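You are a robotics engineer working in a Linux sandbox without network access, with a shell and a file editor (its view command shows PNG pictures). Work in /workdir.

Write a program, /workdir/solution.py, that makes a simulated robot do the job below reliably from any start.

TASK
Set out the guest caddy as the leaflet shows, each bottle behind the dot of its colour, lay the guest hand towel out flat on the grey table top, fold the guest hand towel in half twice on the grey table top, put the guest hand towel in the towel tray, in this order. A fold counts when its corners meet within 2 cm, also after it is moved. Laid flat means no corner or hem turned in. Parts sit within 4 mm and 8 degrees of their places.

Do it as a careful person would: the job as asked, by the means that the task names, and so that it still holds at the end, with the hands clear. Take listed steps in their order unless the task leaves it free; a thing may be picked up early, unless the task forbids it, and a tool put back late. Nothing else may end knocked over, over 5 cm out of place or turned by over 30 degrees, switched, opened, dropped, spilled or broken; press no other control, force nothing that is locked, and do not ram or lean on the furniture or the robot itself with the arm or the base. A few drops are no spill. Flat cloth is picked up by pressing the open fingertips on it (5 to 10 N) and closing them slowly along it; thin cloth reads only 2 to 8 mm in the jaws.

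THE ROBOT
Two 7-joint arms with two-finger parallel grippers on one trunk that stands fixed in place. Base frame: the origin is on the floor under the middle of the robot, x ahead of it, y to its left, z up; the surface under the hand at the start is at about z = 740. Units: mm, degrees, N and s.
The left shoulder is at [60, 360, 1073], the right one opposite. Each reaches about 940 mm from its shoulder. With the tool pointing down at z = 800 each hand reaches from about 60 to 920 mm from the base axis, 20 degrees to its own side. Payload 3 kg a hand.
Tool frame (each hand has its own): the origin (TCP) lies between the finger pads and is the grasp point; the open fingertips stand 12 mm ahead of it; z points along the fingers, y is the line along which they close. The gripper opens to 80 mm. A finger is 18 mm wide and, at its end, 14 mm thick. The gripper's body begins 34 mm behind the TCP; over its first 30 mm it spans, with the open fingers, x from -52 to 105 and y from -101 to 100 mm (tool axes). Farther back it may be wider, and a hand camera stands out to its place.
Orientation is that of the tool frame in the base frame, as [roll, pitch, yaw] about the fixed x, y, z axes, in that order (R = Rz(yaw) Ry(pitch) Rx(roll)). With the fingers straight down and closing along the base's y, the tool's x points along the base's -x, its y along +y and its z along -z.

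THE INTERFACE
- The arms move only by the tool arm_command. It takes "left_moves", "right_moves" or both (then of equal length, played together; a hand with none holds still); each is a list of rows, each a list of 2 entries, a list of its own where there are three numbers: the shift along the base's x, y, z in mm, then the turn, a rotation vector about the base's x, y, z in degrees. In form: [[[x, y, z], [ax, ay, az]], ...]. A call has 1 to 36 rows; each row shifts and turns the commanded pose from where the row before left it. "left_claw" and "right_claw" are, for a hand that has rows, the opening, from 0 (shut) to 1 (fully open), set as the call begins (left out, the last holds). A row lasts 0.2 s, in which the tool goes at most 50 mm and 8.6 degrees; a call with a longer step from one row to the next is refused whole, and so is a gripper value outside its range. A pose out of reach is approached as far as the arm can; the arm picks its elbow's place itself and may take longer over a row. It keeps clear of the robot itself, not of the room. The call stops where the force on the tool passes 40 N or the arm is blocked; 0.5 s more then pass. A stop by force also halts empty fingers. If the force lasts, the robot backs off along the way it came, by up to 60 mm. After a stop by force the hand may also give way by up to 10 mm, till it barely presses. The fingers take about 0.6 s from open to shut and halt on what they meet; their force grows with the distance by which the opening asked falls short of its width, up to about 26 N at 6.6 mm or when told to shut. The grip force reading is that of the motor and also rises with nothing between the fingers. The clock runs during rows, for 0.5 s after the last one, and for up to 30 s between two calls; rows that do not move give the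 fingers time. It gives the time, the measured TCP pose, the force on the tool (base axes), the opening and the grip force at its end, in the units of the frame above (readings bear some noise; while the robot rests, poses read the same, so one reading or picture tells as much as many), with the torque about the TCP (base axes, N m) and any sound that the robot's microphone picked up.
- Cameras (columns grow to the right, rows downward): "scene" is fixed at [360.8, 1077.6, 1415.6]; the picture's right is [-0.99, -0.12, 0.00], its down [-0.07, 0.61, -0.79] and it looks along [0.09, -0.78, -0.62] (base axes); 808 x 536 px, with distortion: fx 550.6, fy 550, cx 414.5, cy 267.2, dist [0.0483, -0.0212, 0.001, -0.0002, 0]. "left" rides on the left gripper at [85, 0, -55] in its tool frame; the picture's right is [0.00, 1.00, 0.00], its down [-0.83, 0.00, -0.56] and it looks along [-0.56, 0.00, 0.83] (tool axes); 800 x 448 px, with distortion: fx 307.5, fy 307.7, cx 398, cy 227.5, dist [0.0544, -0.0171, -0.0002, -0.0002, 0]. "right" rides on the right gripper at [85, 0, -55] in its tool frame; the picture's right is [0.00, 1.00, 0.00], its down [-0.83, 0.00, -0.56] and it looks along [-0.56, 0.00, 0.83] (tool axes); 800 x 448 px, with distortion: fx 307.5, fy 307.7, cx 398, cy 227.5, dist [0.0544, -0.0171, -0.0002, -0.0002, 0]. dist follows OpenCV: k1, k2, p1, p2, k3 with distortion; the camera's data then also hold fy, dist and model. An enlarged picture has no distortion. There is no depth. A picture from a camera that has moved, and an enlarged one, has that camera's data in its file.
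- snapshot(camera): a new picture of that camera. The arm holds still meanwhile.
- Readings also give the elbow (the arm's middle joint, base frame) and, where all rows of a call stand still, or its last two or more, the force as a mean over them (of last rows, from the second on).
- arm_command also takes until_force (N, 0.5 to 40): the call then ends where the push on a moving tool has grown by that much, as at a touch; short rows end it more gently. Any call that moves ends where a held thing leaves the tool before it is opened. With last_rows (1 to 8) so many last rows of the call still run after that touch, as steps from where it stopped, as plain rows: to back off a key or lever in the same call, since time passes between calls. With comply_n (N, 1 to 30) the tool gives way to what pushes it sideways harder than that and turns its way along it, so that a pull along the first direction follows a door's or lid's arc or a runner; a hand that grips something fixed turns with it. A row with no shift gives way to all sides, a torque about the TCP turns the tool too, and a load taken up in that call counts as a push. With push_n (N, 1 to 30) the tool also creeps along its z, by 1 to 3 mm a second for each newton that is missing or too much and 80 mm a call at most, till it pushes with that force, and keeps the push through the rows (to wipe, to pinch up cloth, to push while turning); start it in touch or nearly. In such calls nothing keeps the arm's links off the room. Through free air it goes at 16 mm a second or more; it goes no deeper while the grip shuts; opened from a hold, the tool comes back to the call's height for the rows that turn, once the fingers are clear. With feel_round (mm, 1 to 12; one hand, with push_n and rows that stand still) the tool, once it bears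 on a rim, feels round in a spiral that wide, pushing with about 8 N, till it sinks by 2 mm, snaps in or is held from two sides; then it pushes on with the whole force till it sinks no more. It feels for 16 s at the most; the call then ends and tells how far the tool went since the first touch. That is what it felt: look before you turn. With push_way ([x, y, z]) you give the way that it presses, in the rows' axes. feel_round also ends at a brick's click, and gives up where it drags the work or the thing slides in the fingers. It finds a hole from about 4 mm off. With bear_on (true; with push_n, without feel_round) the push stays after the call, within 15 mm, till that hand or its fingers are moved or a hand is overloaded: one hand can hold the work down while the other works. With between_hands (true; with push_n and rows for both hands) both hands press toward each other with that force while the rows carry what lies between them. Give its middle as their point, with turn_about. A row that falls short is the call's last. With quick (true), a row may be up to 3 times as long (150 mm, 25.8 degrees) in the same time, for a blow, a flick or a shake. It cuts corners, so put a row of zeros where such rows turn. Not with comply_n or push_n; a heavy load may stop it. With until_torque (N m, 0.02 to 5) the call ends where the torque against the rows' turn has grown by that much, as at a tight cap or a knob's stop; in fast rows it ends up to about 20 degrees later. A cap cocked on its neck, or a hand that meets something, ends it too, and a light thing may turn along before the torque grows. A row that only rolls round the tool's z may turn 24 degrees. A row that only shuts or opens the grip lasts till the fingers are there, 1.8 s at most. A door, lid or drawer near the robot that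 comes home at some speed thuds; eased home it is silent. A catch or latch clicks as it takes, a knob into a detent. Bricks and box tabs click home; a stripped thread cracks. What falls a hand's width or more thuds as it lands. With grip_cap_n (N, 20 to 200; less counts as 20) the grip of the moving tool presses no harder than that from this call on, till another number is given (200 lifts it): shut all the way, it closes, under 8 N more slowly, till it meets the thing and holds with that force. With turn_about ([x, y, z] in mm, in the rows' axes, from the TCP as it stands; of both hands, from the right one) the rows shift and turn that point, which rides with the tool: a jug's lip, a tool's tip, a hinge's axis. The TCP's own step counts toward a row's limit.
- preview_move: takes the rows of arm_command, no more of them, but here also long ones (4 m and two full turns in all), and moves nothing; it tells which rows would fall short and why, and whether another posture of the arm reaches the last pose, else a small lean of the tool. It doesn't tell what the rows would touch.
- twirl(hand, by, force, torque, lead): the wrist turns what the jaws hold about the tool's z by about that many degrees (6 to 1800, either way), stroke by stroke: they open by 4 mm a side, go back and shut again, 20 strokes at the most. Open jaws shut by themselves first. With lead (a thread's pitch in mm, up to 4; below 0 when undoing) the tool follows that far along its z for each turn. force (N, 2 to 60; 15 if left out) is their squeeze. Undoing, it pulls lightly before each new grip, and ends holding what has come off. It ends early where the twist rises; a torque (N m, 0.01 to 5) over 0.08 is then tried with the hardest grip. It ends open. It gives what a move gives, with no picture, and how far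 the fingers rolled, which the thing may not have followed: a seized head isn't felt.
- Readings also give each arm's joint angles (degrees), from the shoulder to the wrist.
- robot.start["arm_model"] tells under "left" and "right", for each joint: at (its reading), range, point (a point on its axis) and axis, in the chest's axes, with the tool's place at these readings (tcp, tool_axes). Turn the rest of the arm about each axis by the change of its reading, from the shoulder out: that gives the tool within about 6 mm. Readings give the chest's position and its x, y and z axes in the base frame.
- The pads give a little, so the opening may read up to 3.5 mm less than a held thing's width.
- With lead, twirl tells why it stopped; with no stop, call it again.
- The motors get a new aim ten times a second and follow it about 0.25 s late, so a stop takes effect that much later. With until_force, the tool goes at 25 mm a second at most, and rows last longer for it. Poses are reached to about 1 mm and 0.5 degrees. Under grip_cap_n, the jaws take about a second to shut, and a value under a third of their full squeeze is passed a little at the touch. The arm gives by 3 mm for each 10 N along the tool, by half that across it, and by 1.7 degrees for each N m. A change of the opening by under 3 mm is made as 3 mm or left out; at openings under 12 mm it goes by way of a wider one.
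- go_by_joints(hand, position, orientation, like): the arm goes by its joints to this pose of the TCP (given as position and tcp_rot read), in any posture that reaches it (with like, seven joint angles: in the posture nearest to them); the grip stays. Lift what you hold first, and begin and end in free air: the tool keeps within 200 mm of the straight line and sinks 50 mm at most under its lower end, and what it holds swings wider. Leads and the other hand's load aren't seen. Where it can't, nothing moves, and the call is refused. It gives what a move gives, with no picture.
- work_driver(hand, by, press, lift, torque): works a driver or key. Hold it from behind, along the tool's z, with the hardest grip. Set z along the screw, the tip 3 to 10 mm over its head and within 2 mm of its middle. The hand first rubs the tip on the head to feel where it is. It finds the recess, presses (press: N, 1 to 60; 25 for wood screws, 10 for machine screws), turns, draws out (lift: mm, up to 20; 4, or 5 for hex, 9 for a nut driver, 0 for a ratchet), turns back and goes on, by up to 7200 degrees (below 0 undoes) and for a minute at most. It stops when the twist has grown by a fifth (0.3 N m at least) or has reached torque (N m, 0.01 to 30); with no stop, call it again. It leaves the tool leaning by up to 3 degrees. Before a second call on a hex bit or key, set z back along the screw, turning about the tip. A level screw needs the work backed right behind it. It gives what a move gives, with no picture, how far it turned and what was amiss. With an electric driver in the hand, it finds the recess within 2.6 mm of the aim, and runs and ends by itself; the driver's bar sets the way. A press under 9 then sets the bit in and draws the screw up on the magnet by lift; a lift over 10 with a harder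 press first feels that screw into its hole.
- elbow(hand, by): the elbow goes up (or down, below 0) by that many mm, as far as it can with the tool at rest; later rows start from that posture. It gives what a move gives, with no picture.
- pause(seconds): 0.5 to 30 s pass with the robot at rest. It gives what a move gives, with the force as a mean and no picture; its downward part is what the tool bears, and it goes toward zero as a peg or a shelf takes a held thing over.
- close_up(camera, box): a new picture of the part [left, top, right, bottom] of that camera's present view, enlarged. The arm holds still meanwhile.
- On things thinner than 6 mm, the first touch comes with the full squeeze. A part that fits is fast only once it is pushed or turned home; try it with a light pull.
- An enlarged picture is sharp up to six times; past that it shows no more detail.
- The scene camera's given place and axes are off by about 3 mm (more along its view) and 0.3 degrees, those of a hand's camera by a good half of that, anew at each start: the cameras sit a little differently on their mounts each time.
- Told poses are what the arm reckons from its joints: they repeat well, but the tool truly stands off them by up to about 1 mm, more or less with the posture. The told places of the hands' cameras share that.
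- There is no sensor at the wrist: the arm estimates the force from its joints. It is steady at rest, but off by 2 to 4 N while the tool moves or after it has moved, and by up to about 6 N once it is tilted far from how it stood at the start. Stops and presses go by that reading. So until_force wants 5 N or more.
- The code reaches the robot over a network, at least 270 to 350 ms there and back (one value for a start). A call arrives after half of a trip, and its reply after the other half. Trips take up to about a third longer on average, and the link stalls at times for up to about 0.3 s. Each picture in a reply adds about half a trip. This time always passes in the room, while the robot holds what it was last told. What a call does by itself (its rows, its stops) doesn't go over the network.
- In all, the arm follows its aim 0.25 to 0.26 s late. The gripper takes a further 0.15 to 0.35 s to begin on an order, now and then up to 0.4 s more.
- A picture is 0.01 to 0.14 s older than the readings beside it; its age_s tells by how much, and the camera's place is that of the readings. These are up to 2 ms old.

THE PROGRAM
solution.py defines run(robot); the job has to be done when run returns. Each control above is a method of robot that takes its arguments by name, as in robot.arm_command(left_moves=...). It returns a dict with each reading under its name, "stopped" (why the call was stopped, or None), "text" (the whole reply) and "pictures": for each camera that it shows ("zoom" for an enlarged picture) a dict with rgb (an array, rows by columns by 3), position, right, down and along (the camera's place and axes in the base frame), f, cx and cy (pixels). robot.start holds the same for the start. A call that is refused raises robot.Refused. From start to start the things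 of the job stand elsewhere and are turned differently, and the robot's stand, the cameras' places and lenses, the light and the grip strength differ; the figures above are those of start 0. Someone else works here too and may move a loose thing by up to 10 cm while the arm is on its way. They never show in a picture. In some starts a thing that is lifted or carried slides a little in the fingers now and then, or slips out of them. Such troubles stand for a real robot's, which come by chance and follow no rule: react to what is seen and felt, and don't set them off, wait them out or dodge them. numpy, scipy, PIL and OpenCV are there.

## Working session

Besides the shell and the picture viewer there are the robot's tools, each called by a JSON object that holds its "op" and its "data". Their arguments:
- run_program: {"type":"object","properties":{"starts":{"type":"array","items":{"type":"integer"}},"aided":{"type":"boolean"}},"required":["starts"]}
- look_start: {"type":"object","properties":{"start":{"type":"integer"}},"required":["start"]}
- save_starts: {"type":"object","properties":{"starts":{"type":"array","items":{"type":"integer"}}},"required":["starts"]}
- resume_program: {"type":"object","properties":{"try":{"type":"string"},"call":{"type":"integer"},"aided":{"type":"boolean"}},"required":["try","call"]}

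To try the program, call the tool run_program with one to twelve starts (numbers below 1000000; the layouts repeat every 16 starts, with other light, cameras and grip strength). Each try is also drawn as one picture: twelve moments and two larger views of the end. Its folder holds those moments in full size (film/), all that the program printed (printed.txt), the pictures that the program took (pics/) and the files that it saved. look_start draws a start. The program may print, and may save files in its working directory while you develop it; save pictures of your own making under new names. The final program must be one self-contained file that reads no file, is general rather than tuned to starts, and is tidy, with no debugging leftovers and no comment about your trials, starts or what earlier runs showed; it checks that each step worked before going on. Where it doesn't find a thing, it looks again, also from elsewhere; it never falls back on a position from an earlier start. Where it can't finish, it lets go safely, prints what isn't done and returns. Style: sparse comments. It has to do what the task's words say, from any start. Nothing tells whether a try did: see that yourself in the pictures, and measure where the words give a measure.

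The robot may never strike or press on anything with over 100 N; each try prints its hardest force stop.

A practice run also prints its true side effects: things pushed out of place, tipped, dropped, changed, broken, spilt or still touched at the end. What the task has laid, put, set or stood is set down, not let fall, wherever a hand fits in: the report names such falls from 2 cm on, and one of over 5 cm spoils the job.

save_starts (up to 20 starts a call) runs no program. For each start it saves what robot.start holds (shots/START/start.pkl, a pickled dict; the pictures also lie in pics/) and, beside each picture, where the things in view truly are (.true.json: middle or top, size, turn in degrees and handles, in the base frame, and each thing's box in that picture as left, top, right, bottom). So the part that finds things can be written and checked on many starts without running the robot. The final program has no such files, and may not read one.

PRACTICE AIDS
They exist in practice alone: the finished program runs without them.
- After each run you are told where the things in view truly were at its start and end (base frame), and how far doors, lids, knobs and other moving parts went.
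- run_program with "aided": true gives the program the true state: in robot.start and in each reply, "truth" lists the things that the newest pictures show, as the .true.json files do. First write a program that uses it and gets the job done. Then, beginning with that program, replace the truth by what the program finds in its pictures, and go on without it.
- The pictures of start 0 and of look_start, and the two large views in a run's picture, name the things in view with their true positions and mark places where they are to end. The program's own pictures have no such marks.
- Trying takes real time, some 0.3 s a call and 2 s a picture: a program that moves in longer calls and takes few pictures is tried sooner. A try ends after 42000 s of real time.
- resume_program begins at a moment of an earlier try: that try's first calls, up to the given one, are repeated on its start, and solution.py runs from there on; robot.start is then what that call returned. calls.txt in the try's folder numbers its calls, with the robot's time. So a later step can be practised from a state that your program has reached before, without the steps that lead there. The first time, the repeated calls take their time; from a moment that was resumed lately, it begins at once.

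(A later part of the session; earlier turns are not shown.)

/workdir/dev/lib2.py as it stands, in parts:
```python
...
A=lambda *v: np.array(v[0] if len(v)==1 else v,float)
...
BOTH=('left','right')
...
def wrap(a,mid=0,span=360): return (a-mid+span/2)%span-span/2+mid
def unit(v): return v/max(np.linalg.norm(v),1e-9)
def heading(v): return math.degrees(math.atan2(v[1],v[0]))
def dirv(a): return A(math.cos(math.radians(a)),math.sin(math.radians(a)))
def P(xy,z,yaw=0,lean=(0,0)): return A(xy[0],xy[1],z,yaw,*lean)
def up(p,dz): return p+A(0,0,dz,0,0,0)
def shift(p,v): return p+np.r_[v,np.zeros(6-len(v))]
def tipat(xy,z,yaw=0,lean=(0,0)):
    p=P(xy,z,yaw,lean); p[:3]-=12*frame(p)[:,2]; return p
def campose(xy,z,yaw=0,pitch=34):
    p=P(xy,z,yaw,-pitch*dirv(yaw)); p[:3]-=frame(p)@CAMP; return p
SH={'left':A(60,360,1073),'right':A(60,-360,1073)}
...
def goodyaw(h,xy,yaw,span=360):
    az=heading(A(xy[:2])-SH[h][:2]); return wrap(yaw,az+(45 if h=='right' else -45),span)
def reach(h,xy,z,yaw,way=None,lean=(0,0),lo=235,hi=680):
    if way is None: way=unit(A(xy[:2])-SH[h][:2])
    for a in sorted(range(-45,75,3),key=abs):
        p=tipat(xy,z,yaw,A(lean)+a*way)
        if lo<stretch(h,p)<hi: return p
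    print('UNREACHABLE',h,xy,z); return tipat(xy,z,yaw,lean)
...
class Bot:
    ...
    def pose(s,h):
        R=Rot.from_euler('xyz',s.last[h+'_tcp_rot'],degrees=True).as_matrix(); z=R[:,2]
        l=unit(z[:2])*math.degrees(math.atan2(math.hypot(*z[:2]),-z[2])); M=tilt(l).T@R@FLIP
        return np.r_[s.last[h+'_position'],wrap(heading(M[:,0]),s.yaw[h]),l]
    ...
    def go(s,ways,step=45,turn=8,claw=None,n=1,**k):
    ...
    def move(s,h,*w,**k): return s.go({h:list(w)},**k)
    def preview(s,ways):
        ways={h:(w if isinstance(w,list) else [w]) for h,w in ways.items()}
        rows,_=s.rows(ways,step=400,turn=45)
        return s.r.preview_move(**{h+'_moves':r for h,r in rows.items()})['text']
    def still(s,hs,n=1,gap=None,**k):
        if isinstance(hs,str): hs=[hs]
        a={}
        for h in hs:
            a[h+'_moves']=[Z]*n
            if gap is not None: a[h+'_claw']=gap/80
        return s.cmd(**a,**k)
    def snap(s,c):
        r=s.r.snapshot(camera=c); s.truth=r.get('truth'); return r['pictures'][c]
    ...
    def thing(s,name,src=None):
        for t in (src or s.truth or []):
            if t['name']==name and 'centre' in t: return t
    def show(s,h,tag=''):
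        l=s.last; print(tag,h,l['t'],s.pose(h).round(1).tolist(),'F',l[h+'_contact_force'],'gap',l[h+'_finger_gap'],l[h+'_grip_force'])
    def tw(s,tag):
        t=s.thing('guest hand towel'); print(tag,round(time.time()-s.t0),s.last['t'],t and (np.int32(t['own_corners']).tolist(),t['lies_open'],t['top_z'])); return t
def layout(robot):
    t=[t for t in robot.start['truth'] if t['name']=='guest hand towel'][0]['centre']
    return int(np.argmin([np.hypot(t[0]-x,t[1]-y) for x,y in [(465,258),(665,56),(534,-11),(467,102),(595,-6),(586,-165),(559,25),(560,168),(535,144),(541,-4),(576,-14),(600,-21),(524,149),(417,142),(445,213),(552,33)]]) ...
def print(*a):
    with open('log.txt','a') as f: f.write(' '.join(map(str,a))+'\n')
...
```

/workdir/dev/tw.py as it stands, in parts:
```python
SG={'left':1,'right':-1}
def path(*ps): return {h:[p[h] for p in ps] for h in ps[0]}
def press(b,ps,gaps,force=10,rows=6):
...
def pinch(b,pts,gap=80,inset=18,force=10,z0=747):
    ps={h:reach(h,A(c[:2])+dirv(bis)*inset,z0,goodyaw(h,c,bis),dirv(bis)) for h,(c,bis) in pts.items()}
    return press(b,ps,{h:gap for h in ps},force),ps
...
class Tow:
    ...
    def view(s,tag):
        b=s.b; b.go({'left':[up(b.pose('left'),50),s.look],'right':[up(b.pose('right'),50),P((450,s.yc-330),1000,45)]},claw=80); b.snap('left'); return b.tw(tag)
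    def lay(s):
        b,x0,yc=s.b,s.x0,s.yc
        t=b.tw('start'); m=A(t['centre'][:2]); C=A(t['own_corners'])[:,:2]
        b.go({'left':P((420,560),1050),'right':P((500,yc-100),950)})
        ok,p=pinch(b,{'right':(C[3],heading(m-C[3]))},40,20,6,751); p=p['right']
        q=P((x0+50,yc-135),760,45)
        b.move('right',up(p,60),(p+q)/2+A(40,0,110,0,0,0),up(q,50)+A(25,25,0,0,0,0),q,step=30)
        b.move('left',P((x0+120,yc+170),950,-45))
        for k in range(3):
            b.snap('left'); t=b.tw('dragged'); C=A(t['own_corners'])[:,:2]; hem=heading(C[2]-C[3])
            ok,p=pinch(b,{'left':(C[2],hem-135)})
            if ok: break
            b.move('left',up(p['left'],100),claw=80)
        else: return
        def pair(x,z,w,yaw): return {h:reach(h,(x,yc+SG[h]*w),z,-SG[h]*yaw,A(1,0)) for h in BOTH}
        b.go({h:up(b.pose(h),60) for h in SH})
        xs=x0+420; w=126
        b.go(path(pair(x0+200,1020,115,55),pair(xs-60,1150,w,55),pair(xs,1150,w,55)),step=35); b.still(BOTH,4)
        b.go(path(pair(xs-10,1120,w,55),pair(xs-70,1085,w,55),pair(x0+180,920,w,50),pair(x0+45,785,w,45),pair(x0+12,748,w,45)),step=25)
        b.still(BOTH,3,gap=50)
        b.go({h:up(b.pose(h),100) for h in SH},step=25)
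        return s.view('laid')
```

View /workdir/dev/a.png

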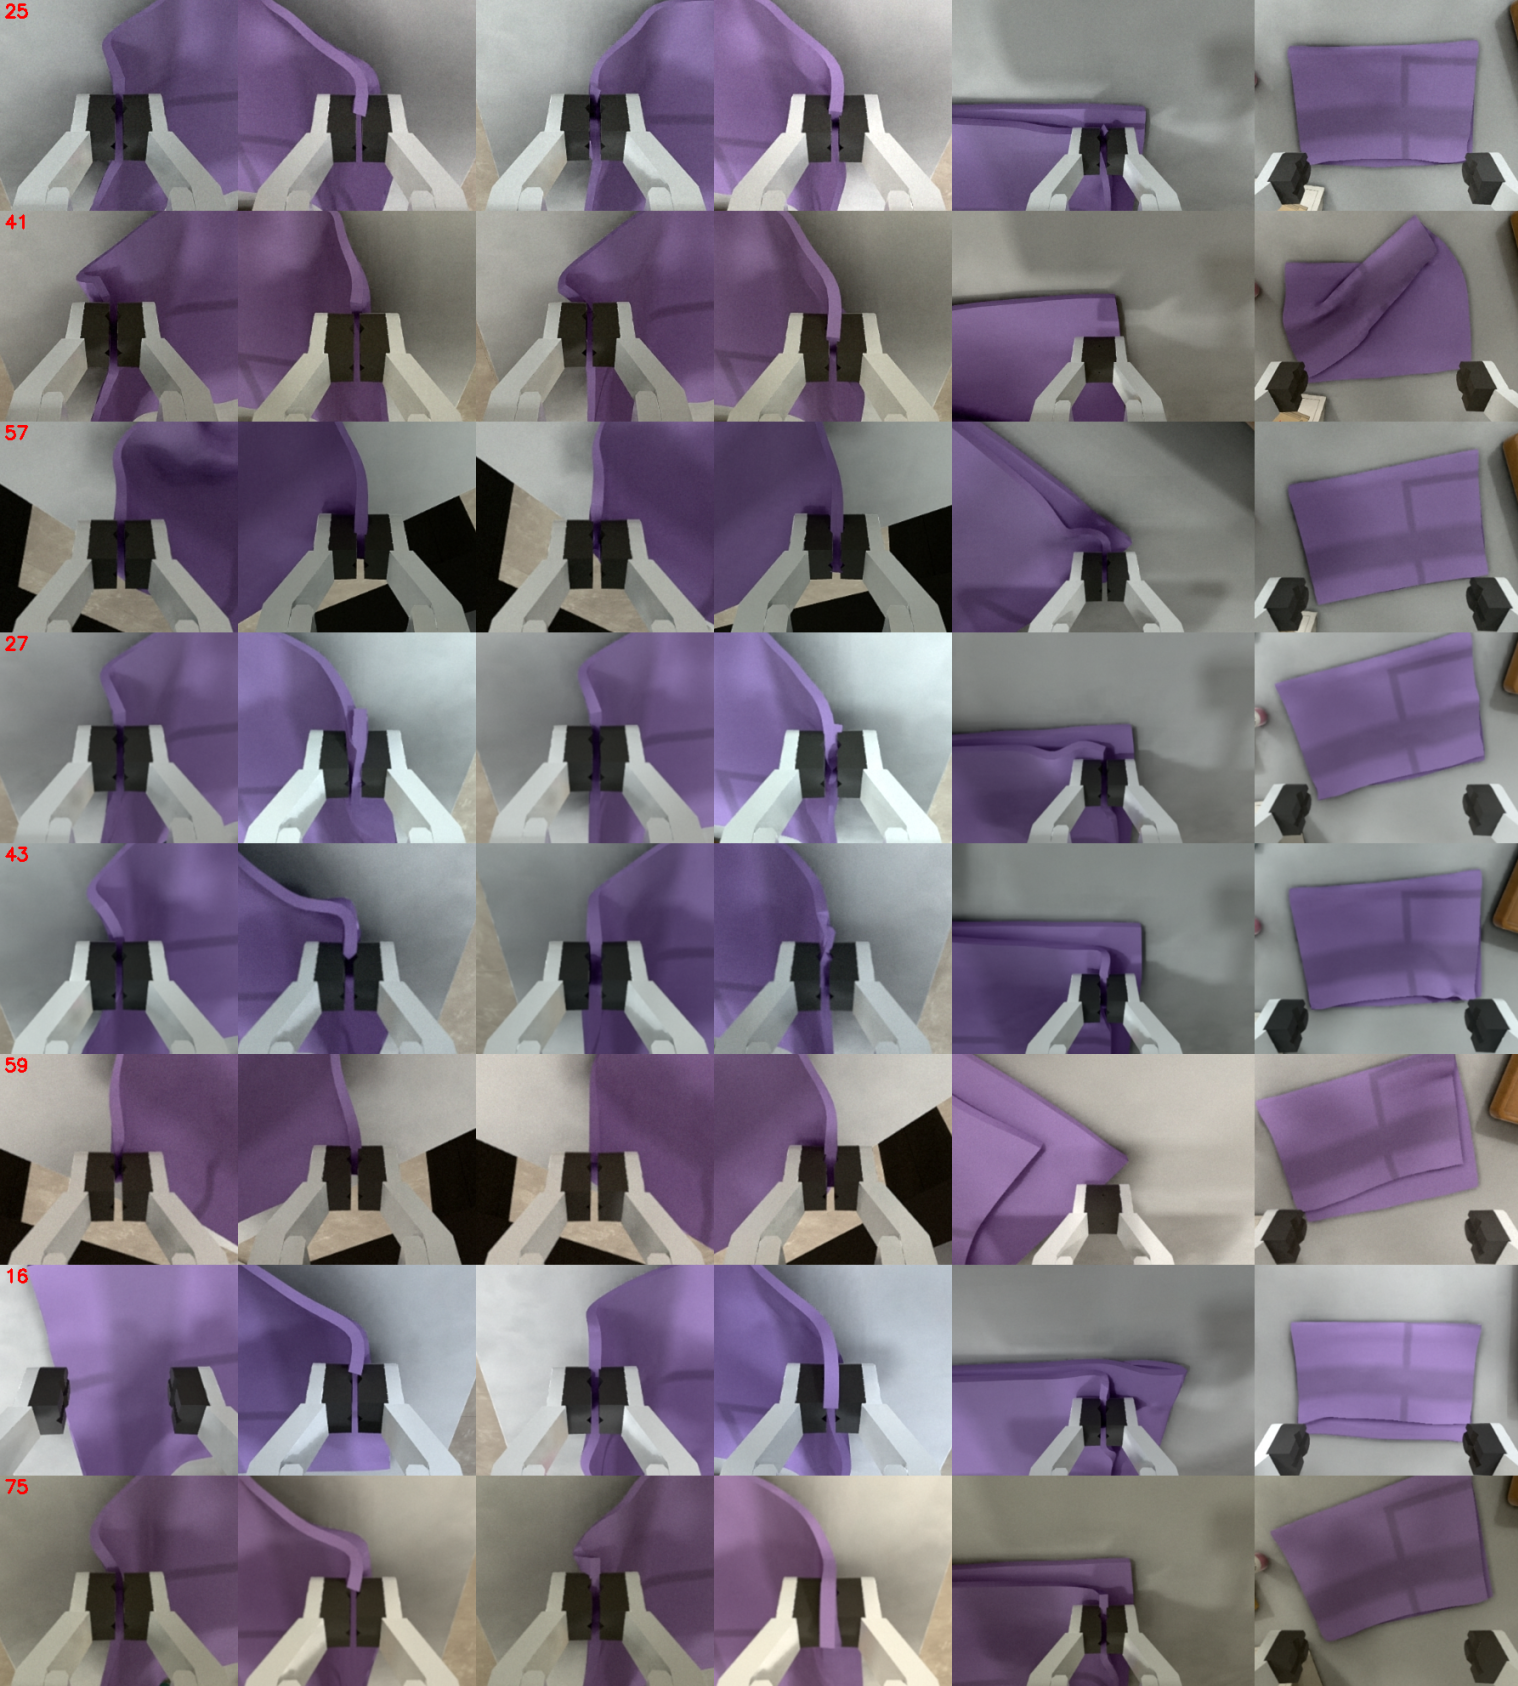

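```bash
cd /workdir; python - <<'EOF'
s=open('dev/tw.py').read()
i=s.index('    def lay(s):')
s=s[:i]+'''    def drag(s):
        b,x0,yc=s.b,s.x0,s.yc
        t=b.tw('start'); m=A(t['centre'][:2]); C=A(t['own_corners'])[:,:2]
        b.go({'left':P((420,560),1050),'right':P((500,yc-100),950)})
        ok,p=pinch(b,{'right':(C[3],heading(m-C[3]))},40,20,6,751); p=p['right']
        q=P((x0+40,yc-150),762,45)
        b.move('right',up(p,60),(p+q)/2+A(60,0,130,0,0,0),up(q,60)+A(30,40,0,0,0,0),q,step=30)
        b.still('right',2,gap=50); b.move('right',up(q,80),step=30)
        return s.view('dragged')
    def hem(s,cs,u,d=30,roll=0,side=14,z=748,apart=0):
        b=s.b; g=d+16; (h1,c1),(h2,c2)=cs.items(); v=unit(c1-c2); ps={}
        for h,c,k in((h1,c1,1),(h2,c2,-1)):
            xy=c-v*k*side+u*(d-g/2); ps[h]=reach(h,xy,z,goodyaw(h,xy,heading(-v*k)),v,u*roll-v*k*apart)
        b.go({h:up(p,100) for h,p in ps.items()})
        return press(b,ps,{h:g for h in ps},6),ps
    def lay(s,t):
        b,x0,yc=s.b,s.x0,s.yc
        C=A(t['own_corners'])[:,:2]; v=unit(C[2]-C[3]); u=A(v[1],-v[0])
        ok,ps=s.hem({'left':C[2],'right':C[3]},u)
        if not ok:
            b.still(BOTH,2,gap=50); return s.view('nopinch')
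        def pair(x,z,w): return {h:reach(h,(x,yc+SG[h]*w),z,-SG[h]*90,A(1,0)) for h in BOTH}
        b.go({h:up(b.pose(h),60) for h in SH},step=30)
        xs=x0+445; w=132
        b.go(path(pair(x0+150,1020,122),pair(xs-150,1170,w),pair(xs,1170,w)),step=35); b.still(BOTH,4)
        b.go(path(pair(xs-45,1135,w),pair(xs-115,1085,w),pair(x0+180,925,w),pair(x0+45,785,w),pair(x0+12,750,w)),step=25)
        b.still(BOTH,3,gap=50)
        b.go({h:up(b.pose(h),100) for h in SH},step=25)
        return s.view('laid')
    def fold1(s,t,xf):
        b=s.b; C=A(t['own_corners'])[:,:2]; v=unit(C[2]-C[3]); u=A(v[1],-v[0])
        ok,ps=s.hem({'left':C[2],'right':C[3]},u)
        if not ok: return
        w=np.linalg.norm((ps['left']-ps['right'])[:2])/2-1
        def at(s_,z): return {h:reach(h,far+u*s_+v*w*SG[h],z,heading(u)-SG[h]*90,u) for h in BOTH}
        far=(C[0]+C[1])/2; back=np.clip(far[0]-xf,0,170)
        b.go(path(at(-385,790),at(-385,760+back+15)),step=25)
        far=far-u*back
        b.go(path(at(-215,915)),step=25); b.snap('left'); b.snap('right'); t=b.tw('apex'); C=A(t['own_corners'])[:,:2]
        print('far pred',far); far=(C[0]+C[1])/2; v=unit(C[1]-C[0]); u=A(v[1],-v[0]); print('far',far,heading(u))
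        b.go(path(at(-150,880),at(-60,800),at(-14,758)),step=25)
        b.still(BOTH,3,gap=50)
        b.go({h:up(b.pose(h),100) for h in SH},step=25)
        s.look=campose(far-u*150,1060,0,27)
        t=s.view('fold1'); C=A(t['own_corners'])[:,:2]
        print('ERR1','left',A((C[2]-C[1])@u,(C[2]-C[1])@v),'right',A((C[3]-C[0])@u,-(C[3]-C[0])@v))
        return t
    def cloud(s,z):
        pic=s.pic; rgb=pic['rgb'].astype(float)+5; m=np.median(rgb[:250].reshape(-1,3)[np.ptp(rgb[:250].reshape(-1,3),axis=1)<30],axis=0); rgb/=m
        M=((rgb[...,2]/rgb[...,1]>1.22)&(rgb[...,0]/rgb[...,1]>1.08)).astype(np.uint8); M=cv2.morphologyEx(M,cv2.MORPH_OPEN,np.ones((3,3)))
        c=max(cv2.findContours(M,cv2.RETR_EXTERNAL,cv2.CHAIN_APPROX_NONE)[0],key=cv2.contourArea).astype(float)
        n=cv2.undistortPoints(c,A([[pic['f'],0,pic['cx']],[0,pic['fy'],pic['cy']],[0,0,1]]),A(pic['dist'])).reshape(-1,2)
        r=n[:,:1]*A(pic['right'])+n[:,1:]*A(pic['down'])+A(pic['along']); return (A(pic['position'])+r*((z-pic['position'][2])/r[:,2:]))[:,:2]
'''
s=s.replace("b.snap('left'); return b.tw(tag)","s.pic=b.snap('left'); return b.tw(tag)").replace("+55,370","+45,370")
open('dev/tw.py','w').write(s)
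EOF
cat > dev/e8.py <<'EOF'
def survey(robot):
    b=Bot(robot); b.go({'left':P((480,300),1000,-60),'right':P((480,-300),1000,60)})
    for hf,hn in(BOTH,BOTH[::-1]):
      for ap in(0,12,22):
        print('far',hf,'apart',ap)
        for xn in(330,390,450,510):
            out=[]
            for yc in(-165,-80,0,80,160,220):
                def at(y,z): return {hf:tipat((xn+172,y),z,-180*SG[hf],(-ap,0)),hn:tipat((xn,y),z,0,(ap,0))}
                p0=at(yc,900); p0[hf][1]+=200*SG[hf]; p0[hn][1]+=100*SG[hn]
                tx=b.preview(path(p0,at(yc,900),at(yc-140,748),at(yc,880),at(yc+140,748)))
                out.append('ok' if 'every row' in tx else ('meet' if 'meet' in tx else 'str' if 'stretched' in tx else 'oth')+'/'.join(__import__('re').findall(r'short by (\\d+)',tx)))
                with open('prev.txt','a') as f: f.write(f'{hf} {ap} {xn} {yc} {tx}\\n')
            print(xn,out)
def run(robot):
    if layout(robot)==13: return survey(robot)
    T=Tow(robot); b=T.b; tray=b.thing('towel tray'); t=T.drag()
    for k in range(3):
        t=T.lay(t); C=A(t['own_corners'])[:,:2]
        if t['lies_open']>.93 and min(np.linalg.norm(C[0]-C[2]),np.linalg.norm(C[1]-C[3]))>480: break
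        if not 240<np.linalg.norm(C[2]-C[3])<310: return
    t=T.fold1(t,T.x0+230)
    if not t: return
    C=A(t['own_corners'])[:,:2]
    if max(np.linalg.norm(C[2]-C[1]),np.linalg.norm(C[3]-C[0]))>25: return
    W=T.cloud(748); v=unit(C[1]-C[0]); u=A(v[1],-v[0]); Q={}
    for a in(1,-1):
        for c in(1,-1): Q[a,c]=W[np.argmax(W@(a*u+c*v))]
    print('quad',Q)
    hf,hn=BOTH if T.yc<100 else BOTH[::-1]; sg=1; dv=-sg*v
    d=random.choice([28,38]); roll=random.choice([5,13]); print('FOLD2',d,roll)
    b.go({hf:P(Q[1,sg]+(60,150*SG[hf]),950,-120*SG[hf]),hn:P(Q[-1,sg]+(0,100*SG[hn]),950,0)})
    ok,ps=T.hem({hf:Q[1,sg],hn:Q[-1,sg]},dv,d,roll,15,754,15)
    def at(s,z,f):
        return {h:tipat(Q[k,-sg]+dv*s-u*k*15,z,ps[h][3],-u*k*15+dv*roll*(1-f)) for h,k in((hf,1),(hn,-1))}
    b.go(path(at(-270,800,.2),at(-165,870,.6)),step=25); b.snap(hf); b.snap(hn); b.tw('apex2'); b.show(hf); b.show(hn)
    b.go(path(at(-110,850,.8),at(-50,805,1),at(-12,772,1)),step=25); b.snap(hf); b.snap(hn); b.tw('down2')
    b.still(BOTH,3,gap=50)
    b.go({h:up(b.pose(h),100) for h in SH},step=25)
    b.go({h:shift(b.pose(h),(0,120*SG[h],50)) for h in SH})
    t=T.view('fold2'); C=A(t['own_corners'])[:,:2]; print('ERR2',(C-C.mean(0)).round().tolist())
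    W=T.cloud(752); sp=(W@v).max(); mu=(np.percentile(W@u,97)+np.percentile(W@u,3))/2; print('size',np.ptp(W@u),np.ptp(W@v))
    d=random.choice([36,52]); roll=random.choice([10,20]); g=d+22; h='left'; print('TRAY',d,roll)
    p=tipat(u*mu+v*(sp-d+g/2),764,heading(u),-v*roll); b.move(h,up(p,100)); press(b,{h:p},{h:g},6,8)
    ya=wrap(tray['yaw'],0,180); ya=wrap(ya+90,0,180); tv=dirv(ya+90); c=A(tray['centre'][:2])
    b.move(h,shift(p,np.r_[-v*30,80]),shift(p,np.r_[-v*100,200]),step=25); b.snap(h); b.snap('scene'); b.tw('hang'); b.show(h)
    def at(s,z,r=0): return reach(h,c+tv*s,z,ya,dirv(ya),-tv*r)
    b.move(h,at(-85,960),step=30); b.still(h,3)
    b.move(h,at(-80,900),at(-40,865),at(40,795,roll/2),at(62,768,roll/2),step=20); b.snap(h); b.tw('in')
    b.still(h,3,gap=45); b.move(h,up(b.pose(h),100),step=25)
    b.move(h,campose(c-(60,0),1060,0,25),claw=80); b.snap(h); t=b.tw('end'); C=A(t['own_corners'])[:,:2]; print('ERR3',(C-C.mean(0)).round().tolist())
EOF
sed -i 's/\\\\d/\\d/; s/\\\\n/\\n/' dev/e8.py; cat dev/lib2.py dev/tw.py dev/e8.py > solution.py; python -c "import solution"
```

```text
(no output)
```

{"op": "run_program", "data": {"starts": [13,9,25,41,57,11,27,43,6,22,38,1], "aided": true}}

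```text
start 13: the program ran to its end; ended at 52 s after 145 calls; force stops 0; side effects: none; picture: runs/012_start13/film.png
truly, at the start (base frame, mm): guest shampoo bottle middle [350.0, -200.0, 786.0], turned -107.0 degrees; guest conditioner bottle middle [384.0, -343.0, 786.0], turned 98.0 degrees; guest lotion bottle middle [425.0, -22.0, 786.0], turned -17.0 degrees; guest beaker middle [564.0, -435.0, 783.0], turned 168.0 degrees; guest soap dish middle [242.0, -96.0, 748.0], turned -101.0 degrees; guest soap middle [296.0, -398.0, 751.0], turned -89.0 degrees; guest toothbrush middle [235.0, -243.0, 761.0], turned 5.0 degrees; guest hand towel middle [417.0, 142.0, 761.0], its own corners [[420.0, 74.0, 743.0], [514.0, 119.0, 743.0], [526.0, 203.0, 743.0], [281.0, 246.0, 749.0]], 31% lying open; grey table top top [538.0, 100.0, 740.0], turned -90.0 degrees; towel tray top [393.0, 394.0, 746.0], turned -75.0 degrees; guest caddy middle [492.0, -260.0, 757.0], turned -90.0 degrees; caddy leaflet middle [745.0, -130.0, 873.0], turned -85.0 degrees; towel tray middle [393.0, 394.0, 757.0], turned -75.0 degrees; toothbrush rest middle [235.0, -219.0, 749.0], turned -85.0 degrees
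truly, at the end (base frame, mm): guest shampoo bottle middle [350.0, -200.0, 786.0], turned -107.0 degrees; guest conditioner bottle middle [384.0, -343.0, 786.0], turned 98.0 degrees; guest lotion bottle middle [425.0, -22.0, 786.0], turned -17.0 degrees; guest beaker middle [564.0, -435.0, 783.0], turned 168.0 degrees; guest soap dish middle [242.0, -96.0, 748.0], turned -101.0 degrees; guest soap middle [296.0, -398.0, 751.0], turned -89.0 degrees; guest toothbrush middle [235.0, -243.0, 761.0], turned 5.0 degrees; guest hand towel middle [417.0, 142.0, 761.0], its own corners [[420.0, 74.0, 743.0], [514.0, 119.0, 743.0], [526.0, 203.0, 743.0], [281.0, 246.0, 749.0]], 31% lying open; grey table top top [538.0, 100.0, 740.0], turned -90.0 degrees; towel tray top [393.0, 394.0, 746.0], turned -75.0 degrees; guest caddy middle [492.0, -260.0, 757.0], turned -90.0 degrees; towel tray middle [393.0, 394.0, 757.0], turned -75.0 degrees; caddy leaflet middle [745.0, -130.0, 873.0], turned -85.0 degrees; toothbrush rest middle [235.0, -219.0, 749.0], turned -85.0 degrees

start 9: the program ran to its end; ended at 155 s after 65 calls; force stops 0; side effects: none; picture: runs/012_start9/film.png
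truly, at the start (base frame, mm): guest shampoo bottle middle [537.0, -326.0, 786.0], turned -88.0 degrees; guest conditioner bottle middle [518.0, -406.0, 786.0], turned -104.0 degrees; guest lotion bottle middle [649.0, -196.0, 786.0], turned -76.0 degrees; guest beaker middle [404.0, -519.0, 783.0], turned -141.0 degrees; guest soap dish middle [461.0, -320.0, 748.0], turned -79.0 degrees; guest soap middle [451.0, -432.0, 751.0], turned -84.0 degrees; guest toothbrush middle [380.0, -380.0, 761.0], turned -10.0 degrees; guest hand towel middle [541.0, -4.0, 762.0], its own corners [[577.0, -67.0, 743.0], [646.0, 13.0, 743.0], [619.0, 90.0, 743.0], [368.0, 39.0, 750.0]], 31% lying open; grey table top top [688.0, 0.0, 740.0], turned -90.0 degrees; towel tray top [629.0, 373.0, 746.0], turned -69.0 degrees; guest caddy middle [642.0, -360.0, 757.0], turned -90.0 degrees; toothbrush rest middle [386.0, -357.0, 749.0], turned -100.0 degrees; towel tray middle [629.0, 373.0, 757.0], turned -69.0 degrees; caddy leaflet middle [885.0, -298.0, 873.0], turned -94.0 degrees
truly, at the end (base frame, mm): guest shampoo bottle middle [537.0, -326.0, 786.0], turned -88.0 degrees; guest conditioner bottle middle [518.0, -406.0, 786.0], turned -104.0 degrees; guest lotion bottle middle [649.0, -196.0, 786.0], turned -76.0 degrees; guest beaker middle [404.0, -519.0, 783.0], turned -141.0 degrees; guest soap dish middle [461.0, -320.0, 748.0], turned -79.0 degrees; guest soap middle [451.0, -432.0, 751.0], turned -84.0 degrees; guest toothbrush middle [380.0, -380.0, 761.0], turned -10.0 degrees; guest hand towel middle [634.0, 351.0, 769.0], its own corners [[686.0, 410.0, 749.0], [543.0, 449.0, 764.0], [686.0, 361.0, 749.0], [695.0, 339.0, 749.0]], 28% lying open; grey table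 top top [688.0, 0.0, 740.0], turned -90.0 degrees; towel tray top [630.0, 374.0, 746.0], turned -69.0 degrees; towel tray middle [630.0, 374.0, 757.0], turned -69.0 degrees; toothbrush rest middle [386.0, -357.0, 749.0], turned -100.0 degrees; guest caddy middle [642.0, -360.0, 757.0], turned -90.0 degrees

start 25: the program ran to its end; ended at 72 s after 25 calls; force stops 0; side effects: wj towel is still touched; picture: runs/012_start25/film.png
truly, at the start (base frame, mm): guest shampoo bottle middle [537.0, -326.0, 786.0], turned -88.0 degrees; guest conditioner bottle middle [518.0, -406.0, 786.0], turned -104.0 degrees; guest lotion bottle middle [649.0, -196.0, 786.0], turned -76.0 degrees; guest beaker middle [404.0, -519.0, 783.0], turned -141.0 degrees; guest soap dish middle [461.0, -320.0, 748.0], turned -79.0 degrees; guest soap middle [451.0, -432.0, 751.0], turned -84.0 degrees; guest toothbrush middle [380.0, -380.0, 761.0], turned -10.0 degrees; guest hand towel middle [541.0, -4.0, 762.0], its own corners [[577.0, -67.0, 743.0], [646.0, 13.0, 743.0], [619.0, 90.0, 743.0], [368.0, 39.0, 750.0]], 31% lying open; grey table top top [688.0, 0.0, 740.0], turned -90.0 degrees; towel tray top [629.0, 373.0, 746.0], turned -69.0 degrees; toothbrush rest middle [386.0, -357.0, 749.0], turned -100.0 degrees; guest caddy middle [642.0, -360.0, 757.0], turned -90.0 degrees; towel tray middle [629.0, 373.0, 757.0], turned -69.0 degrees
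truly, at the end (base frame, mm): guest shampoo bottle middle [537.0, -326.0, 786.0], turned -88.0 degrees; guest conditioner bottle middle [518.0, -406.0, 786.0], turned -104.0 degrees; guest lotion bottle middle [649.0, -196.0, 786.0], turned -76.0 degrees; guest beaker middle [404.0, -519.0, 783.0], turned -141.0 degrees; guest soap dish middle [461.0, -320.0, 748.0], turned -79.0 degrees; guest soap middle [451.0, -432.0, 751.0], turned -84.0 degrees; guest toothbrush middle [380.0, -380.0, 761.0], turned -10.0 degrees; guest hand towel middle [554.0, 17.0, 743.0], its own corners [[760.0, -133.0, 743.0], [755.0, 162.0, 743.0], [365.0, 154.0, 742.0], [379.0, -127.0, 743.0]], 97% lying open; grey table top top [688.0, 0.0, 740.0], turned -90.0 degrees; towel tray top [629.0, 373.0, 746.0], turned -69.0 degrees; toothbrush rest middle [386.0, -357.0, 749.0], turned -100.0 degrees; towel tray middle [629.0, 373.0, 757.0], turned -69.0 degrees; guest caddy middle [642.0, -360.0, 757.0], turned -90.0 degrees

start 41: the program ran to its end; ended at 158 s after 65 calls; force stops 0; side effects: none; picture: runs/012_start41/film.png
truly, at the start (base frame, mm): guest shampoo bottle middle [537.0, -326.0, 786.0], turned -88.0 degrees; guest conditioner bottle middle [518.0, -406.0, 786.0], turned -104.0 degrees; guest lotion bottle middle [649.0, -196.0, 786.0], turned -76.0 degrees; guest beaker middle [404.0, -519.0, 783.0], turned -141.0 degrees; guest soap dish middle [461.0, -320.0, 748.0], turned -79.0 degrees; guest soap middle [451.0, -432.0, 751.0], turned -84.0 degrees; guest toothbrush middle [380.0, -380.0, 761.0], turned -10.0 degrees; guest hand towel middle [541.0, -4.0, 762.0], its own corners [[577.0, -67.0, 743.0], [646.0, 13.0, 743.0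], [619.0, 90.0, 743.0], [368.0, 39.0, 750.0]], 31% lying open; grey table top top [688.0, 0.0, 740.0], turned -90.0 degrees; towel tray top [629.0, 373.0, 746.0], turned -69.0 degrees; toothbrush rest middle [386.0, -357.0, 749.0], turned -100.0 degrees; guest caddy middle [642.0, -360.0, 757.0], turned -90.0 degrees; towel tray middle [629.0, 373.0, 757.0], turned -69.0 degrees
truly, at the end (base frame, mm): guest shampoo bottle middle [537.0, -326.0, 786.0], turned -88.0 degrees; guest conditioner bottle middle [518.0, -406.0, 786.0], turned -104.0 degrees; guest lotion bottle middle [649.0, -196.0, 786.0], turned -76.0 degrees; guest beaker middle [404.0, -519.0, 783.0], turned -141.0 degrees; guest soap dish middle [461.0, -320.0, 748.0], turned -79.0 degrees; guest soap middle [451.0, -432.0, 751.0], turned -84.0 degrees; guest toothbrush middle [380.0, -380.0, 761.0], turned -10.0 degrees; guest hand towel middle [621.0, 379.0, 763.0], its own corners [[720.0, 399.0, 749.0], [701.0, 304.0, 757.0], [714.0, 297.0, 757.0], [713.0, 384.0, 754.0]], 25% lying open; grey table top top [688.0, 0.0, 740.0], turned -90.0 degrees; towel tray top [629.0, 373.0, 746.0], turned -69.0 degrees; towel tray middle [629.0, 373.0, 757.0], turned -69.0 degrees; toothbrush rest middle [386.0, -357.0, 749.0], turned -100.0 degrees; guest caddy middle [642.0, -360.0, 757.0], turned -90.0 degrees

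start 57: the program ran to its end; ended at 77 s after 25 calls; force stops 0; side effects: wj towel is still touched; picture: runs/012_start57/film.png
truly, at the start (base frame, mm): guest shampoo bottle middle [537.0, -326.0, 786.0], turned -88.0 degrees; guest conditioner bottle middle [518.0, -406.0, 786.0], turned -104.0 degrees; guest lotion bottle middle [649.0, -196.0, 786.0], turned -76.0 degrees; guest beaker middle [404.0, -519.0, 783.0], turned -141.0 degrees; guest soap dish middle [461.0, -320.0, 748.0], turned -79.0 degrees; guest soap middle [451.0, -432.0, 751.0], turned -84.0 degrees; guest toothbrush middle [380.0, -381.0, 761.0], turned -10.0 degrees; guest hand towel middle [541.0, -5.0, 762.0], its own corners [[577.0, -67.0, 743.0], [646.0, 13.0, 743.0], [619.0, 90.0, 743.0], [368.0, 38.0, 750.0]], 31% lying open; grey table top top [688.0, 0.0, 740.0], turned -90.0 degrees; towel tray top [629.0, 373.0, 746.0], turned -69.0 degrees; guest caddy middle [642.0, -360.0, 757.0], turned -90.0 degrees; toothbrush rest middle [385.0, -357.0, 749.0], turned -100.0 degrees; towel tray middle [629.0, 373.0, 757.0], turned -69.0 degrees; caddy leaflet middle [885.0, -298.0, 873.0], turned -94.0 degrees
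truly, at the end (base frame, mm): guest shampoo bottle middle [537.0, -326.0, 786.0], turned -88.0 degrees; guest conditioner bottle middle [518.0, -406.0, 786.0], turned -104.0 degrees; guest lotion bottle middle [649.0, -196.0, 786.0], turned -76.0 degrees; guest beaker middle [404.0, -519.0, 783.0], turned -141.0 degrees; guest soap dish middle [461.0, -320.0, 748.0], turned -79.0 degrees; guest soap middle [451.0, -432.0, 751.0], turned -84.0 degrees; guest toothbrush middle [380.0, -381.0, 761.0], turned -10.0 degrees; guest hand towel middle [560.0, 20.0, 743.0], its own corners [[768.0, -125.0, 743.0], [757.0, 171.0, 743.0], [370.0, 154.0, 742.0], [381.0, -129.0, 743.0]], 95% lying open; grey table top top [688.0, 0.0, 740.0], turned -90.0 degrees; towel tray top [629.0, 373.0, 746.0], turned -69.0 degrees; toothbrush rest middle [385.0, -357.0, 749.0], turned -100.0 degrees; towel tray middle [629.0, 373.0, 757.0], turned -69.0 degrees; guest caddy middle [642.0, -360.0, 757.0], turned -90.0 degrees

start 11: the program ran to its end; ended at 164 s after 72 calls; force stops 0; side effects: none; picture: runs/012_start11/film.png
truly, at the start (base frame, mm): guest shampoo bottle middle [463.0, -386.0, 786.0], turned -68.0 degrees; guest conditioner bottle middle [537.0, -498.0, 786.0], turned 90.0 degrees; guest lotion bottle middle [633.0, -244.0, 786.0], turned -102.0 degrees; guest beaker middle [435.0, -598.0, 783.0], turned -54.0 degrees; guest soap dish middle [478.0, -240.0, 748.0], turned -113.0 degrees; guest soap middle [613.0, -631.0, 751.0], turned 162.0 degrees; guest toothbrush middle [398.0, -417.0, 761.0], turned -5.0 degrees; guest hand towel middle [600.0, -21.0, 762.0], its own corners [[631.0, -82.0, 743.0], [697.0, -12.0, 743.0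], [682.0, 71.0, 743.0], [441.0, 39.0, 752.0]], 29% lying open; grey table top top [688.0, -50.0, 740.0], turned -90.0 degrees; towel tray top [575.0, 299.0, 746.0], turned -113.0 degrees; guest caddy middle [642.0, -410.0, 757.0], turned -90.0 degrees; toothbrush rest middle [401.0, -393.0, 749.0], turned -95.0 degrees; towel tray middle [575.0, 299.0, 757.0], turned -113.0 degrees; caddy leaflet middle [870.0, -447.0, 873.0], turned -94.0 degrees
truly, at the end (base frame, mm): guest shampoo bottle middle [463.0, -386.0, 786.0], turned -68.0 degrees; guest conditioner bottle middle [537.0, -498.0, 786.0], turned 90.0 degrees; guest lotion bottle middle [633.0, -244.0, 786.0], turned -102.0 degrees; guest beaker middle [435.0, -598.0, 783.0], turned -54.0 degrees; guest soap dish middle [446.0, -237.0, 748.0], turned -112.0 degrees; guest soap middle [613.0, -631.0, 751.0], turned 162.0 degrees; guest toothbrush middle [397.0, -417.0, 761.0], turned -5.0 degrees; guest hand towel middle [595.0, -97.0, 752.0], its own corners [[706.0, -148.0, 743.0], [675.0, -176.0, 764.0], [668.0, -203.0, 743.0], [710.0, -139.0, 749.0]], 30% lying open; grey table top top [688.0, -50.0, 740.0], turned -90.0 degrees; towel tray top [575.0, 299.0, 746.0], turned -113.0 degrees; towel tray middle [575.0, 299.0, 757.0], turned -113.0 degrees; toothbrush rest middle [401.0, -393.0, 749.0], turned -95.0 degrees; guest caddy middle [642.0, -410.0, 757.0], turned -90.0 degrees

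start 27: the program ran to its end; ended at 198 s after 79 calls; force stops 1, the hardest at 65 N; side effects: none; picture: runs/012_start27/film.png
truly, at the start (base frame, mm): guest shampoo bottle middle [463.0, -386.0, 786.0], turned -68.0 degrees; guest conditioner bottle middle [537.0, -498.0, 786.0], turned 90.0 degrees; guest lotion bottle middle [633.0, -244.0, 786.0], turned -102.0 degrees; guest beaker middle [435.0, -598.0, 783.0], turned -54.0 degrees; guest soap dish middle [478.0, -240.0, 748.0], turned -113.0 degrees; guest soap middle [613.0, -631.0, 751.0], turned 162.0 degrees; guest toothbrush middle [398.0, -417.0, 761.0], turned -5.0 degrees; guest hand towel middle [600.0, -21.0, 762.0], its own corners [[631.0, -82.0, 743.0], [697.0, -12.0, 743.0], [682.0, 71.0, 743.0], [441.0, 39.0, 752.0]], 29% lying open; grey table top top [688.0, -50.0, 740.0], turned -90.0 degrees; towel tray top [575.0, 299.0, 746.0], turned -113.0 degrees; towel tray middle [575.0, 299.0, 757.0], turned -113.0 degrees; toothbrush rest middle [401.0, -393.0, 749.0], turned -95.0 degrees; guest caddy middle [642.0, -410.0, 757.0], turned -90.0 degrees
truly, at the end (base frame, mm): guest shampoo bottle middle [463.0, -386.0, 786.0], turned -68.0 degrees; guest conditioner bottle middle [537.0, -498.0, 786.0], turned 90.0 degrees; guest lotion bottle middle [633.0, -244.0, 786.0], turned -102.0 degrees; guest beaker middle [435.0, -598.0, 783.0], turned -54.0 degrees; guest soap dish middle [435.0, -234.0, 748.0], turned -114.0 degrees; guest soap middle [613.0, -631.0, 751.0], turned 162.0 degrees; guest toothbrush middle [397.0, -417.0, 761.0], turned -5.0 degrees; guest hand towel middle [589.0, -101.0, 752.0], its own corners [[695.0, -192.0, 743.0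], [590.0, 24.0, 743.0], [675.0, -187.0, 763.0], [698.0, -180.0, 760.0]], 32% lying open; grey table top top [688.0, -50.0, 740.0], turned -90.0 degrees; towel tray top [575.0, 299.0, 746.0], turned -113.0 degrees; towel tray middle [575.0, 299.0, 757.0], turned -113.0 degrees; toothbrush rest middle [401.0, -393.0, 749.0], turned -95.0 degrees; guest caddy middle [642.0, -410.0, 757.0], turned -90.0 degrees

start 43: the program ran to its end; ended at 174 s after 72 calls; force stops 1, the hardest at 45 N; side effects: none; picture: runs/012_start43/film.png
truly, at the start (base frame, mm): guest shampoo bottle middle [463.0, -386.0, 786.0], turned -68.0 degrees; guest conditioner bottle middle [537.0, -498.0, 786.0], turned 90.0 degrees; guest lotion bottle middle [633.0, -244.0, 786.0], turned -102.0 degrees; guest beaker middle [435.0, -598.0, 783.0], turned -54.0 degrees; guest soap dish middle [478.0, -240.0, 748.0], turned -113.0 degrees; guest soap middle [613.0, -631.0, 751.0], turned 162.0 degrees; guest toothbrush middle [398.0, -417.0, 761.0], turned -5.0 degrees; guest hand towel middle [600.0, -21.0, 762.0], its own corners [[631.0, -82.0, 743.0], [697.0, -12.0, 743.0], [682.0, 71.0, 743.0], [441.0, 39.0, 752.0]], 29% lying open; grey table top top [688.0, -50.0, 740.0], turned -90.0 degrees; towel tray top [575.0, 299.0, 746.0], turned -113.0 degrees; toothbrush rest middle [401.0, -393.0, 749.0], turned -95.0 degrees; towel tray middle [575.0, 299.0, 757.0], turned -113.0 degrees; guest caddy middle [642.0, -410.0, 757.0], turned -90.0 degrees
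truly, at the end (base frame, mm): guest shampoo bottle middle [463.0, -386.0, 786.0], turned -68.0 degrees; guest conditioner bottle middle [537.0, -498.0, 786.0], turned 90.0 degrees; guest lotion bottle middle [633.0, -244.0, 786.0], turned -101.0 degrees; guest beaker middle [435.0, -598.0, 783.0], turned -54.0 degrees; guest soap dish middle [455.0, -240.0, 748.0], turned -113.0 degrees; guest soap middle [613.0, -631.0, 751.0], turned 162.0 degrees; guest toothbrush middle [397.0, -417.0, 761.0], turned -5.0 degrees; guest hand towel middle [580.0, -80.0, 753.0], its own corners [[675.0, -172.0, 743.0], [574.0, 38.0, 743.0], [686.0, -150.0, 753.0], [681.0, -177.0, 748.0]], 31% lying open; grey table top top [688.0, -50.0, 740.0], turned -90.0 degrees; towel tray top [575.0, 298.0, 746.0], turned -112.0 degrees; towel tray middle [575.0, 298.0, 757.0], turned -112.0 degrees; toothbrush rest middle [401.0, -393.0, 749.0], turned -95.0 degrees; guest caddy middle [642.0, -410.0, 757.0], turned -90.0 degrees

start 6: the program ran to its end; ended at 159 s after 58 calls; force stops 1, the hardest at 61 N; side effects: none; picture: runs/012_start6/film.png
truly, at the start (base frame, mm): guest shampoo bottle middle [527.0, -347.0, 786.0], turned -116.0 degrees; guest conditioner bottle middle [572.0, -422.0, 786.0], turned -62.0 degrees; guest lotion bottle middle [544.0, -259.0, 786.0], turned -116.0 degrees; guest beaker middle [485.0, -512.0, 783.0], turned -132.0 degrees; guest soap dish middle [505.0, -194.0, 748.0], turned -174.0 degrees; guest soap middle [613.0, -581.0, 751.0], turned -149.0 degrees; guest toothbrush middle [460.0, -369.0, 761.0], turned 8.0 degrees; guest hand towel middle [559.0, 25.0, 762.0], its own corners [[569.0, -43.0, 743.0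], [658.0, 7.0, 743.0], [660.0, 98.0, 743.0], [413.0, 118.0, 752.0]], 30% lying open; grey table top top [738.0, 0.0, 740.0], turned -90.0 degrees; towel tray top [644.0, 352.0, 746.0], turned -68.0 degrees; toothbrush rest middle [458.0, -345.0, 749.0], turned -82.0 degrees; guest caddy middle [692.0, -360.0, 757.0], turned -90.0 degrees; towel tray middle [644.0, 352.0, 757.0], turned -68.0 degrees
truly, at the end (base frame, mm): guest shampoo bottle middle [527.0, -347.0, 786.0], turned -116.0 degrees; guest conditioner bottle middle [572.0, -422.0, 786.0], turned -62.0 degrees; guest lotion bottle middle [544.0, -259.0, 786.0], turned -116.0 degrees; guest beaker middle [485.0, -512.0, 783.0], turned -132.0 degrees; guest soap dish middle [506.0, -195.0, 748.0], turned -175.0 degrees; guest soap middle [613.0, -581.0, 751.0], turned -149.0 degrees; guest toothbrush middle [460.0, -369.0, 761.0], turned 8.0 degrees; guest hand towel middle [520.0, 151.0, 755.0], its own corners [[580.0, 20.0, 743.0], [599.0, 198.0, 743.0], [500.0, 263.0, 772.0], [523.0, -21.0, 762.0]], 38% lying open; grey table top top [738.0, 0.0, 740.0], turned -90.0 degrees; towel tray top [659.0, 354.0, 746.0], turned -67.0 degrees; toothbrush rest middle [458.0, -345.0, 749.0], turned -82.0 degrees; guest caddy middle [692.0, -360.0, 757.0], turned -90.0 degrees; towel tray middle [659.0, 354.0, 757.0], turned -67.0 degrees

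start 22: the program ran to its end; ended at 158 s after 65 calls; force stops 1, the hardest at 46 N; side effects: none; picture: runs/012_start22/film.png
truly, at the start (base frame, mm): guest shampoo bottle middle [527.0, -347.0, 786.0], turned -116.0 degrees; guest conditioner bottle middle [572.0, -422.0, 786.0], turned -62.0 degrees; guest lotion bottle middle [544.0, -259.0, 786.0], turned -116.0 degrees; guest beaker middle [485.0, -512.0, 783.0], turned -132.0 degrees; guest soap dish middle [505.0, -194.0, 748.0], turned -174.0 degrees; guest soap middle [613.0, -581.0, 751.0], turned -149.0 degrees; guest toothbrush middle [460.0, -369.0, 761.0], turned 8.0 degrees; guest hand towel middle [559.0, 25.0, 762.0], its own corners [[569.0, -43.0, 743.0], [658.0, 7.0, 743.0], [660.0, 98.0, 743.0], [413.0, 118.0, 752.0]], 30% lying open; grey table top top [738.0, 0.0, 740.0], turned -90.0 degrees; towel tray top [644.0, 352.0, 746.0], turned -68.0 degrees; toothbrush rest middle [458.0, -345.0, 749.0], turned -82.0 degrees; guest caddy middle [692.0, -360.0, 757.0], turned -90.0 degrees; towel tray middle [644.0, 352.0, 757.0], turned -68.0 degrees; caddy leaflet middle [907.0, -366.0, 873.0], turned -98.0 degrees
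truly, at the end (base frame, mm): guest shampoo bottle middle [527.0, -347.0, 786.0], turned -116.0 degrees; guest conditioner bottle middle [572.0, -422.0, 786.0], turned -62.0 degrees; guest lotion bottle middle [544.0, -259.0, 786.0], turned -116.0 degrees; guest beaker middle [485.0, -512.0, 783.0], turned -132.0 degrees; guest soap dish middle [505.0, -194.0, 748.0], turned -174.0 degrees; guest soap middle [613.0, -581.0, 751.0], turned -149.0 degrees; guest toothbrush middle [460.0, -369.0, 761.0], turned 8.0 degrees; guest hand towel middle [639.0, 15.0, 747.0], its own corners [[732.0, -134.0, 743.0], [727.0, 163.0, 743.0], [746.0, 154.0, 751.0], [743.0, -129.0, 761.0]], 50% lying open; grey table top top [738.0, 0.0, 740.0], turned -90.0 degrees; towel tray top [639.0, 346.0, 746.0], turned -67.0 degrees; towel tray middle [639.0, 346.0, 757.0], turned -67.0 degrees; toothbrush rest middle [458.0, -345.0, 749.0], turned -82.0 degrees; guest caddy middle [692.0, -360.0, 757.0], turned -90.0 degrees

start 38: the program ran to its end; ended at 165 s after 65 calls; force stops 1, the hardest at 63 N; side effects: none; picture: runs/012_start38/film.png
truly, at the start (base frame, mm): guest shampoo bottle middle [527.0, -348.0, 786.0], turned -116.0 degrees; guest conditioner bottle middle [572.0, -422.0, 786.0], turned -62.0 degrees; guest lotion bottle middle [544.0, -259.0, 786.0], turned -116.0 degrees; guest beaker middle [485.0, -512.0, 783.0], turned -132.0 degrees; guest soap dish middle [505.0, -194.0, 748.0], turned -174.0 degrees; guest soap middle [613.0, -581.0, 751.0], turned -149.0 degrees; guest toothbrush middle [459.0, -369.0, 761.0], turned 8.0 degrees; guest hand towel middle [559.0, 25.0, 762.0], its own corners [[569.0, -44.0, 743.0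], [658.0, 7.0, 743.0], [660.0, 98.0, 743.0], [413.0, 118.0, 752.0]], 30% lying open; grey table top top [738.0, 0.0, 740.0], turned -90.0 degrees; towel tray top [644.0, 351.0, 746.0], turned -68.0 degrees; toothbrush rest middle [457.0, -345.0, 749.0], turned -82.0 degrees; towel tray middle [644.0, 351.0, 757.0], turned -68.0 degrees; guest caddy middle [692.0, -360.0, 757.0], turned -90.0 degrees
truly, at the end (base frame, mm): guest shampoo bottle middle [527.0, -348.0, 786.0], turned -116.0 degrees; guest conditioner bottle middle [572.0, -422.0, 786.0], turned -62.0 degrees; guest lotion bottle middle [544.0, -259.0, 786.0], turned -116.0 degrees; guest beaker middle [485.0, -512.0, 783.0], turned -132.0 degrees; guest soap dish middle [506.0, -195.0, 748.0], turned -175.0 degrees; guest soap middle [613.0, -581.0, 751.0], turned -149.0 degrees; guest toothbrush middle [459.0, -369.0, 761.0], turned 8.0 degrees; guest hand towel middle [644.0, 12.0, 746.0], its own corners [[731.0, -141.0, 743.0], [744.0, 156.0, 743.0], [758.0, 148.0, 752.0], [736.0, -137.0, 762.0]], 51% lying open; grey table top top [738.0, 0.0, 740.0], turned -90.0 degrees; towel tray top [645.0, 352.0, 746.0], turned -67.0 degrees; towel tray middle [645.0, 352.0, 757.0], turned -67.0 degrees; toothbrush rest middle [457.0, -345.0, 749.0], turned -82.0 degrees; guest caddy middle [692.0, -360.0, 757.0], turned -90.0 degrees

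start 1: the program ran to its end; ended at 58 s after 21 calls; force stops 0; side effects: none; picture: runs/012_start1/film.png
truly, at the start (base frame, mm): guest shampoo bottle middle [536.0, -304.0, 786.0], turned -77.0 degrees; guest conditioner bottle middle [527.0, -399.0, 786.0], turned -119.0 degrees; guest lotion bottle middle [709.0, -120.0, 786.0], turned 60.0 degrees; guest beaker middle [669.0, -528.0, 783.0], turned -93.0 degrees; guest soap dish middle [504.0, -160.0, 748.0], turned -106.0 degrees; guest soap middle [586.0, -470.0, 751.0], turned -98.0 degrees; guest toothbrush middle [471.0, -354.0, 761.0], turned 4.0 degrees; guest hand towel middle [665.0, 56.0, 762.0], its own corners [[708.0, -6.0, 743.0], [769.0, 61.0, 743.0], [714.0, 187.0, 743.0], [489.0, 79.0, 751.0]], 32% lying open; grey table top top [738.0, 0.0, 740.0], turned -90.0 degrees; towel tray top [702.0, 367.0, 746.0], turned -100.0 degrees; toothbrush rest middle [470.0, -330.0, 749.0], turned -86.0 degrees; towel tray middle [702.0, 367.0, 757.0], turned -100.0 degrees; guest caddy middle [692.0, -360.0, 757.0], turned -90.0 degrees
truly, at the end (base frame, mm): guest shampoo bottle middle [536.0, -304.0, 786.0], turned -77.0 degrees; guest conditioner bottle middle [527.0, -399.0, 786.0], turned -119.0 degrees; guest lotion bottle middle [697.0, -122.0, 786.0], turned 73.0 degrees; guest beaker middle [669.0, -528.0, 783.0], turned -93.0 degrees; guest soap dish middle [501.0, -182.0, 748.0], turned -99.0 degrees; guest soap middle [586.0, -470.0, 751.0], turned -98.0 degrees; guest toothbrush middle [471.0, -354.0, 761.0], turned 4.0 degrees; guest hand towel middle [663.0, -47.0, 754.0], its own corners [[708.0, -107.0, 743.0], [809.0, -57.0, 743.0], [546.0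, -92.0, 743.0], [427.0, -88.0, 747.0]], 39% lying open; grey table top top [738.0, 0.0, 740.0], turned -90.0 degrees; towel tray top [702.0, 367.0, 746.0], turned -100.0 degrees; toothbrush rest middle [470.0, -330.0, 749.0], turned -86.0 degrees; guest caddy middle [692.0, -360.0, 757.0], turned -90.0 degrees
```

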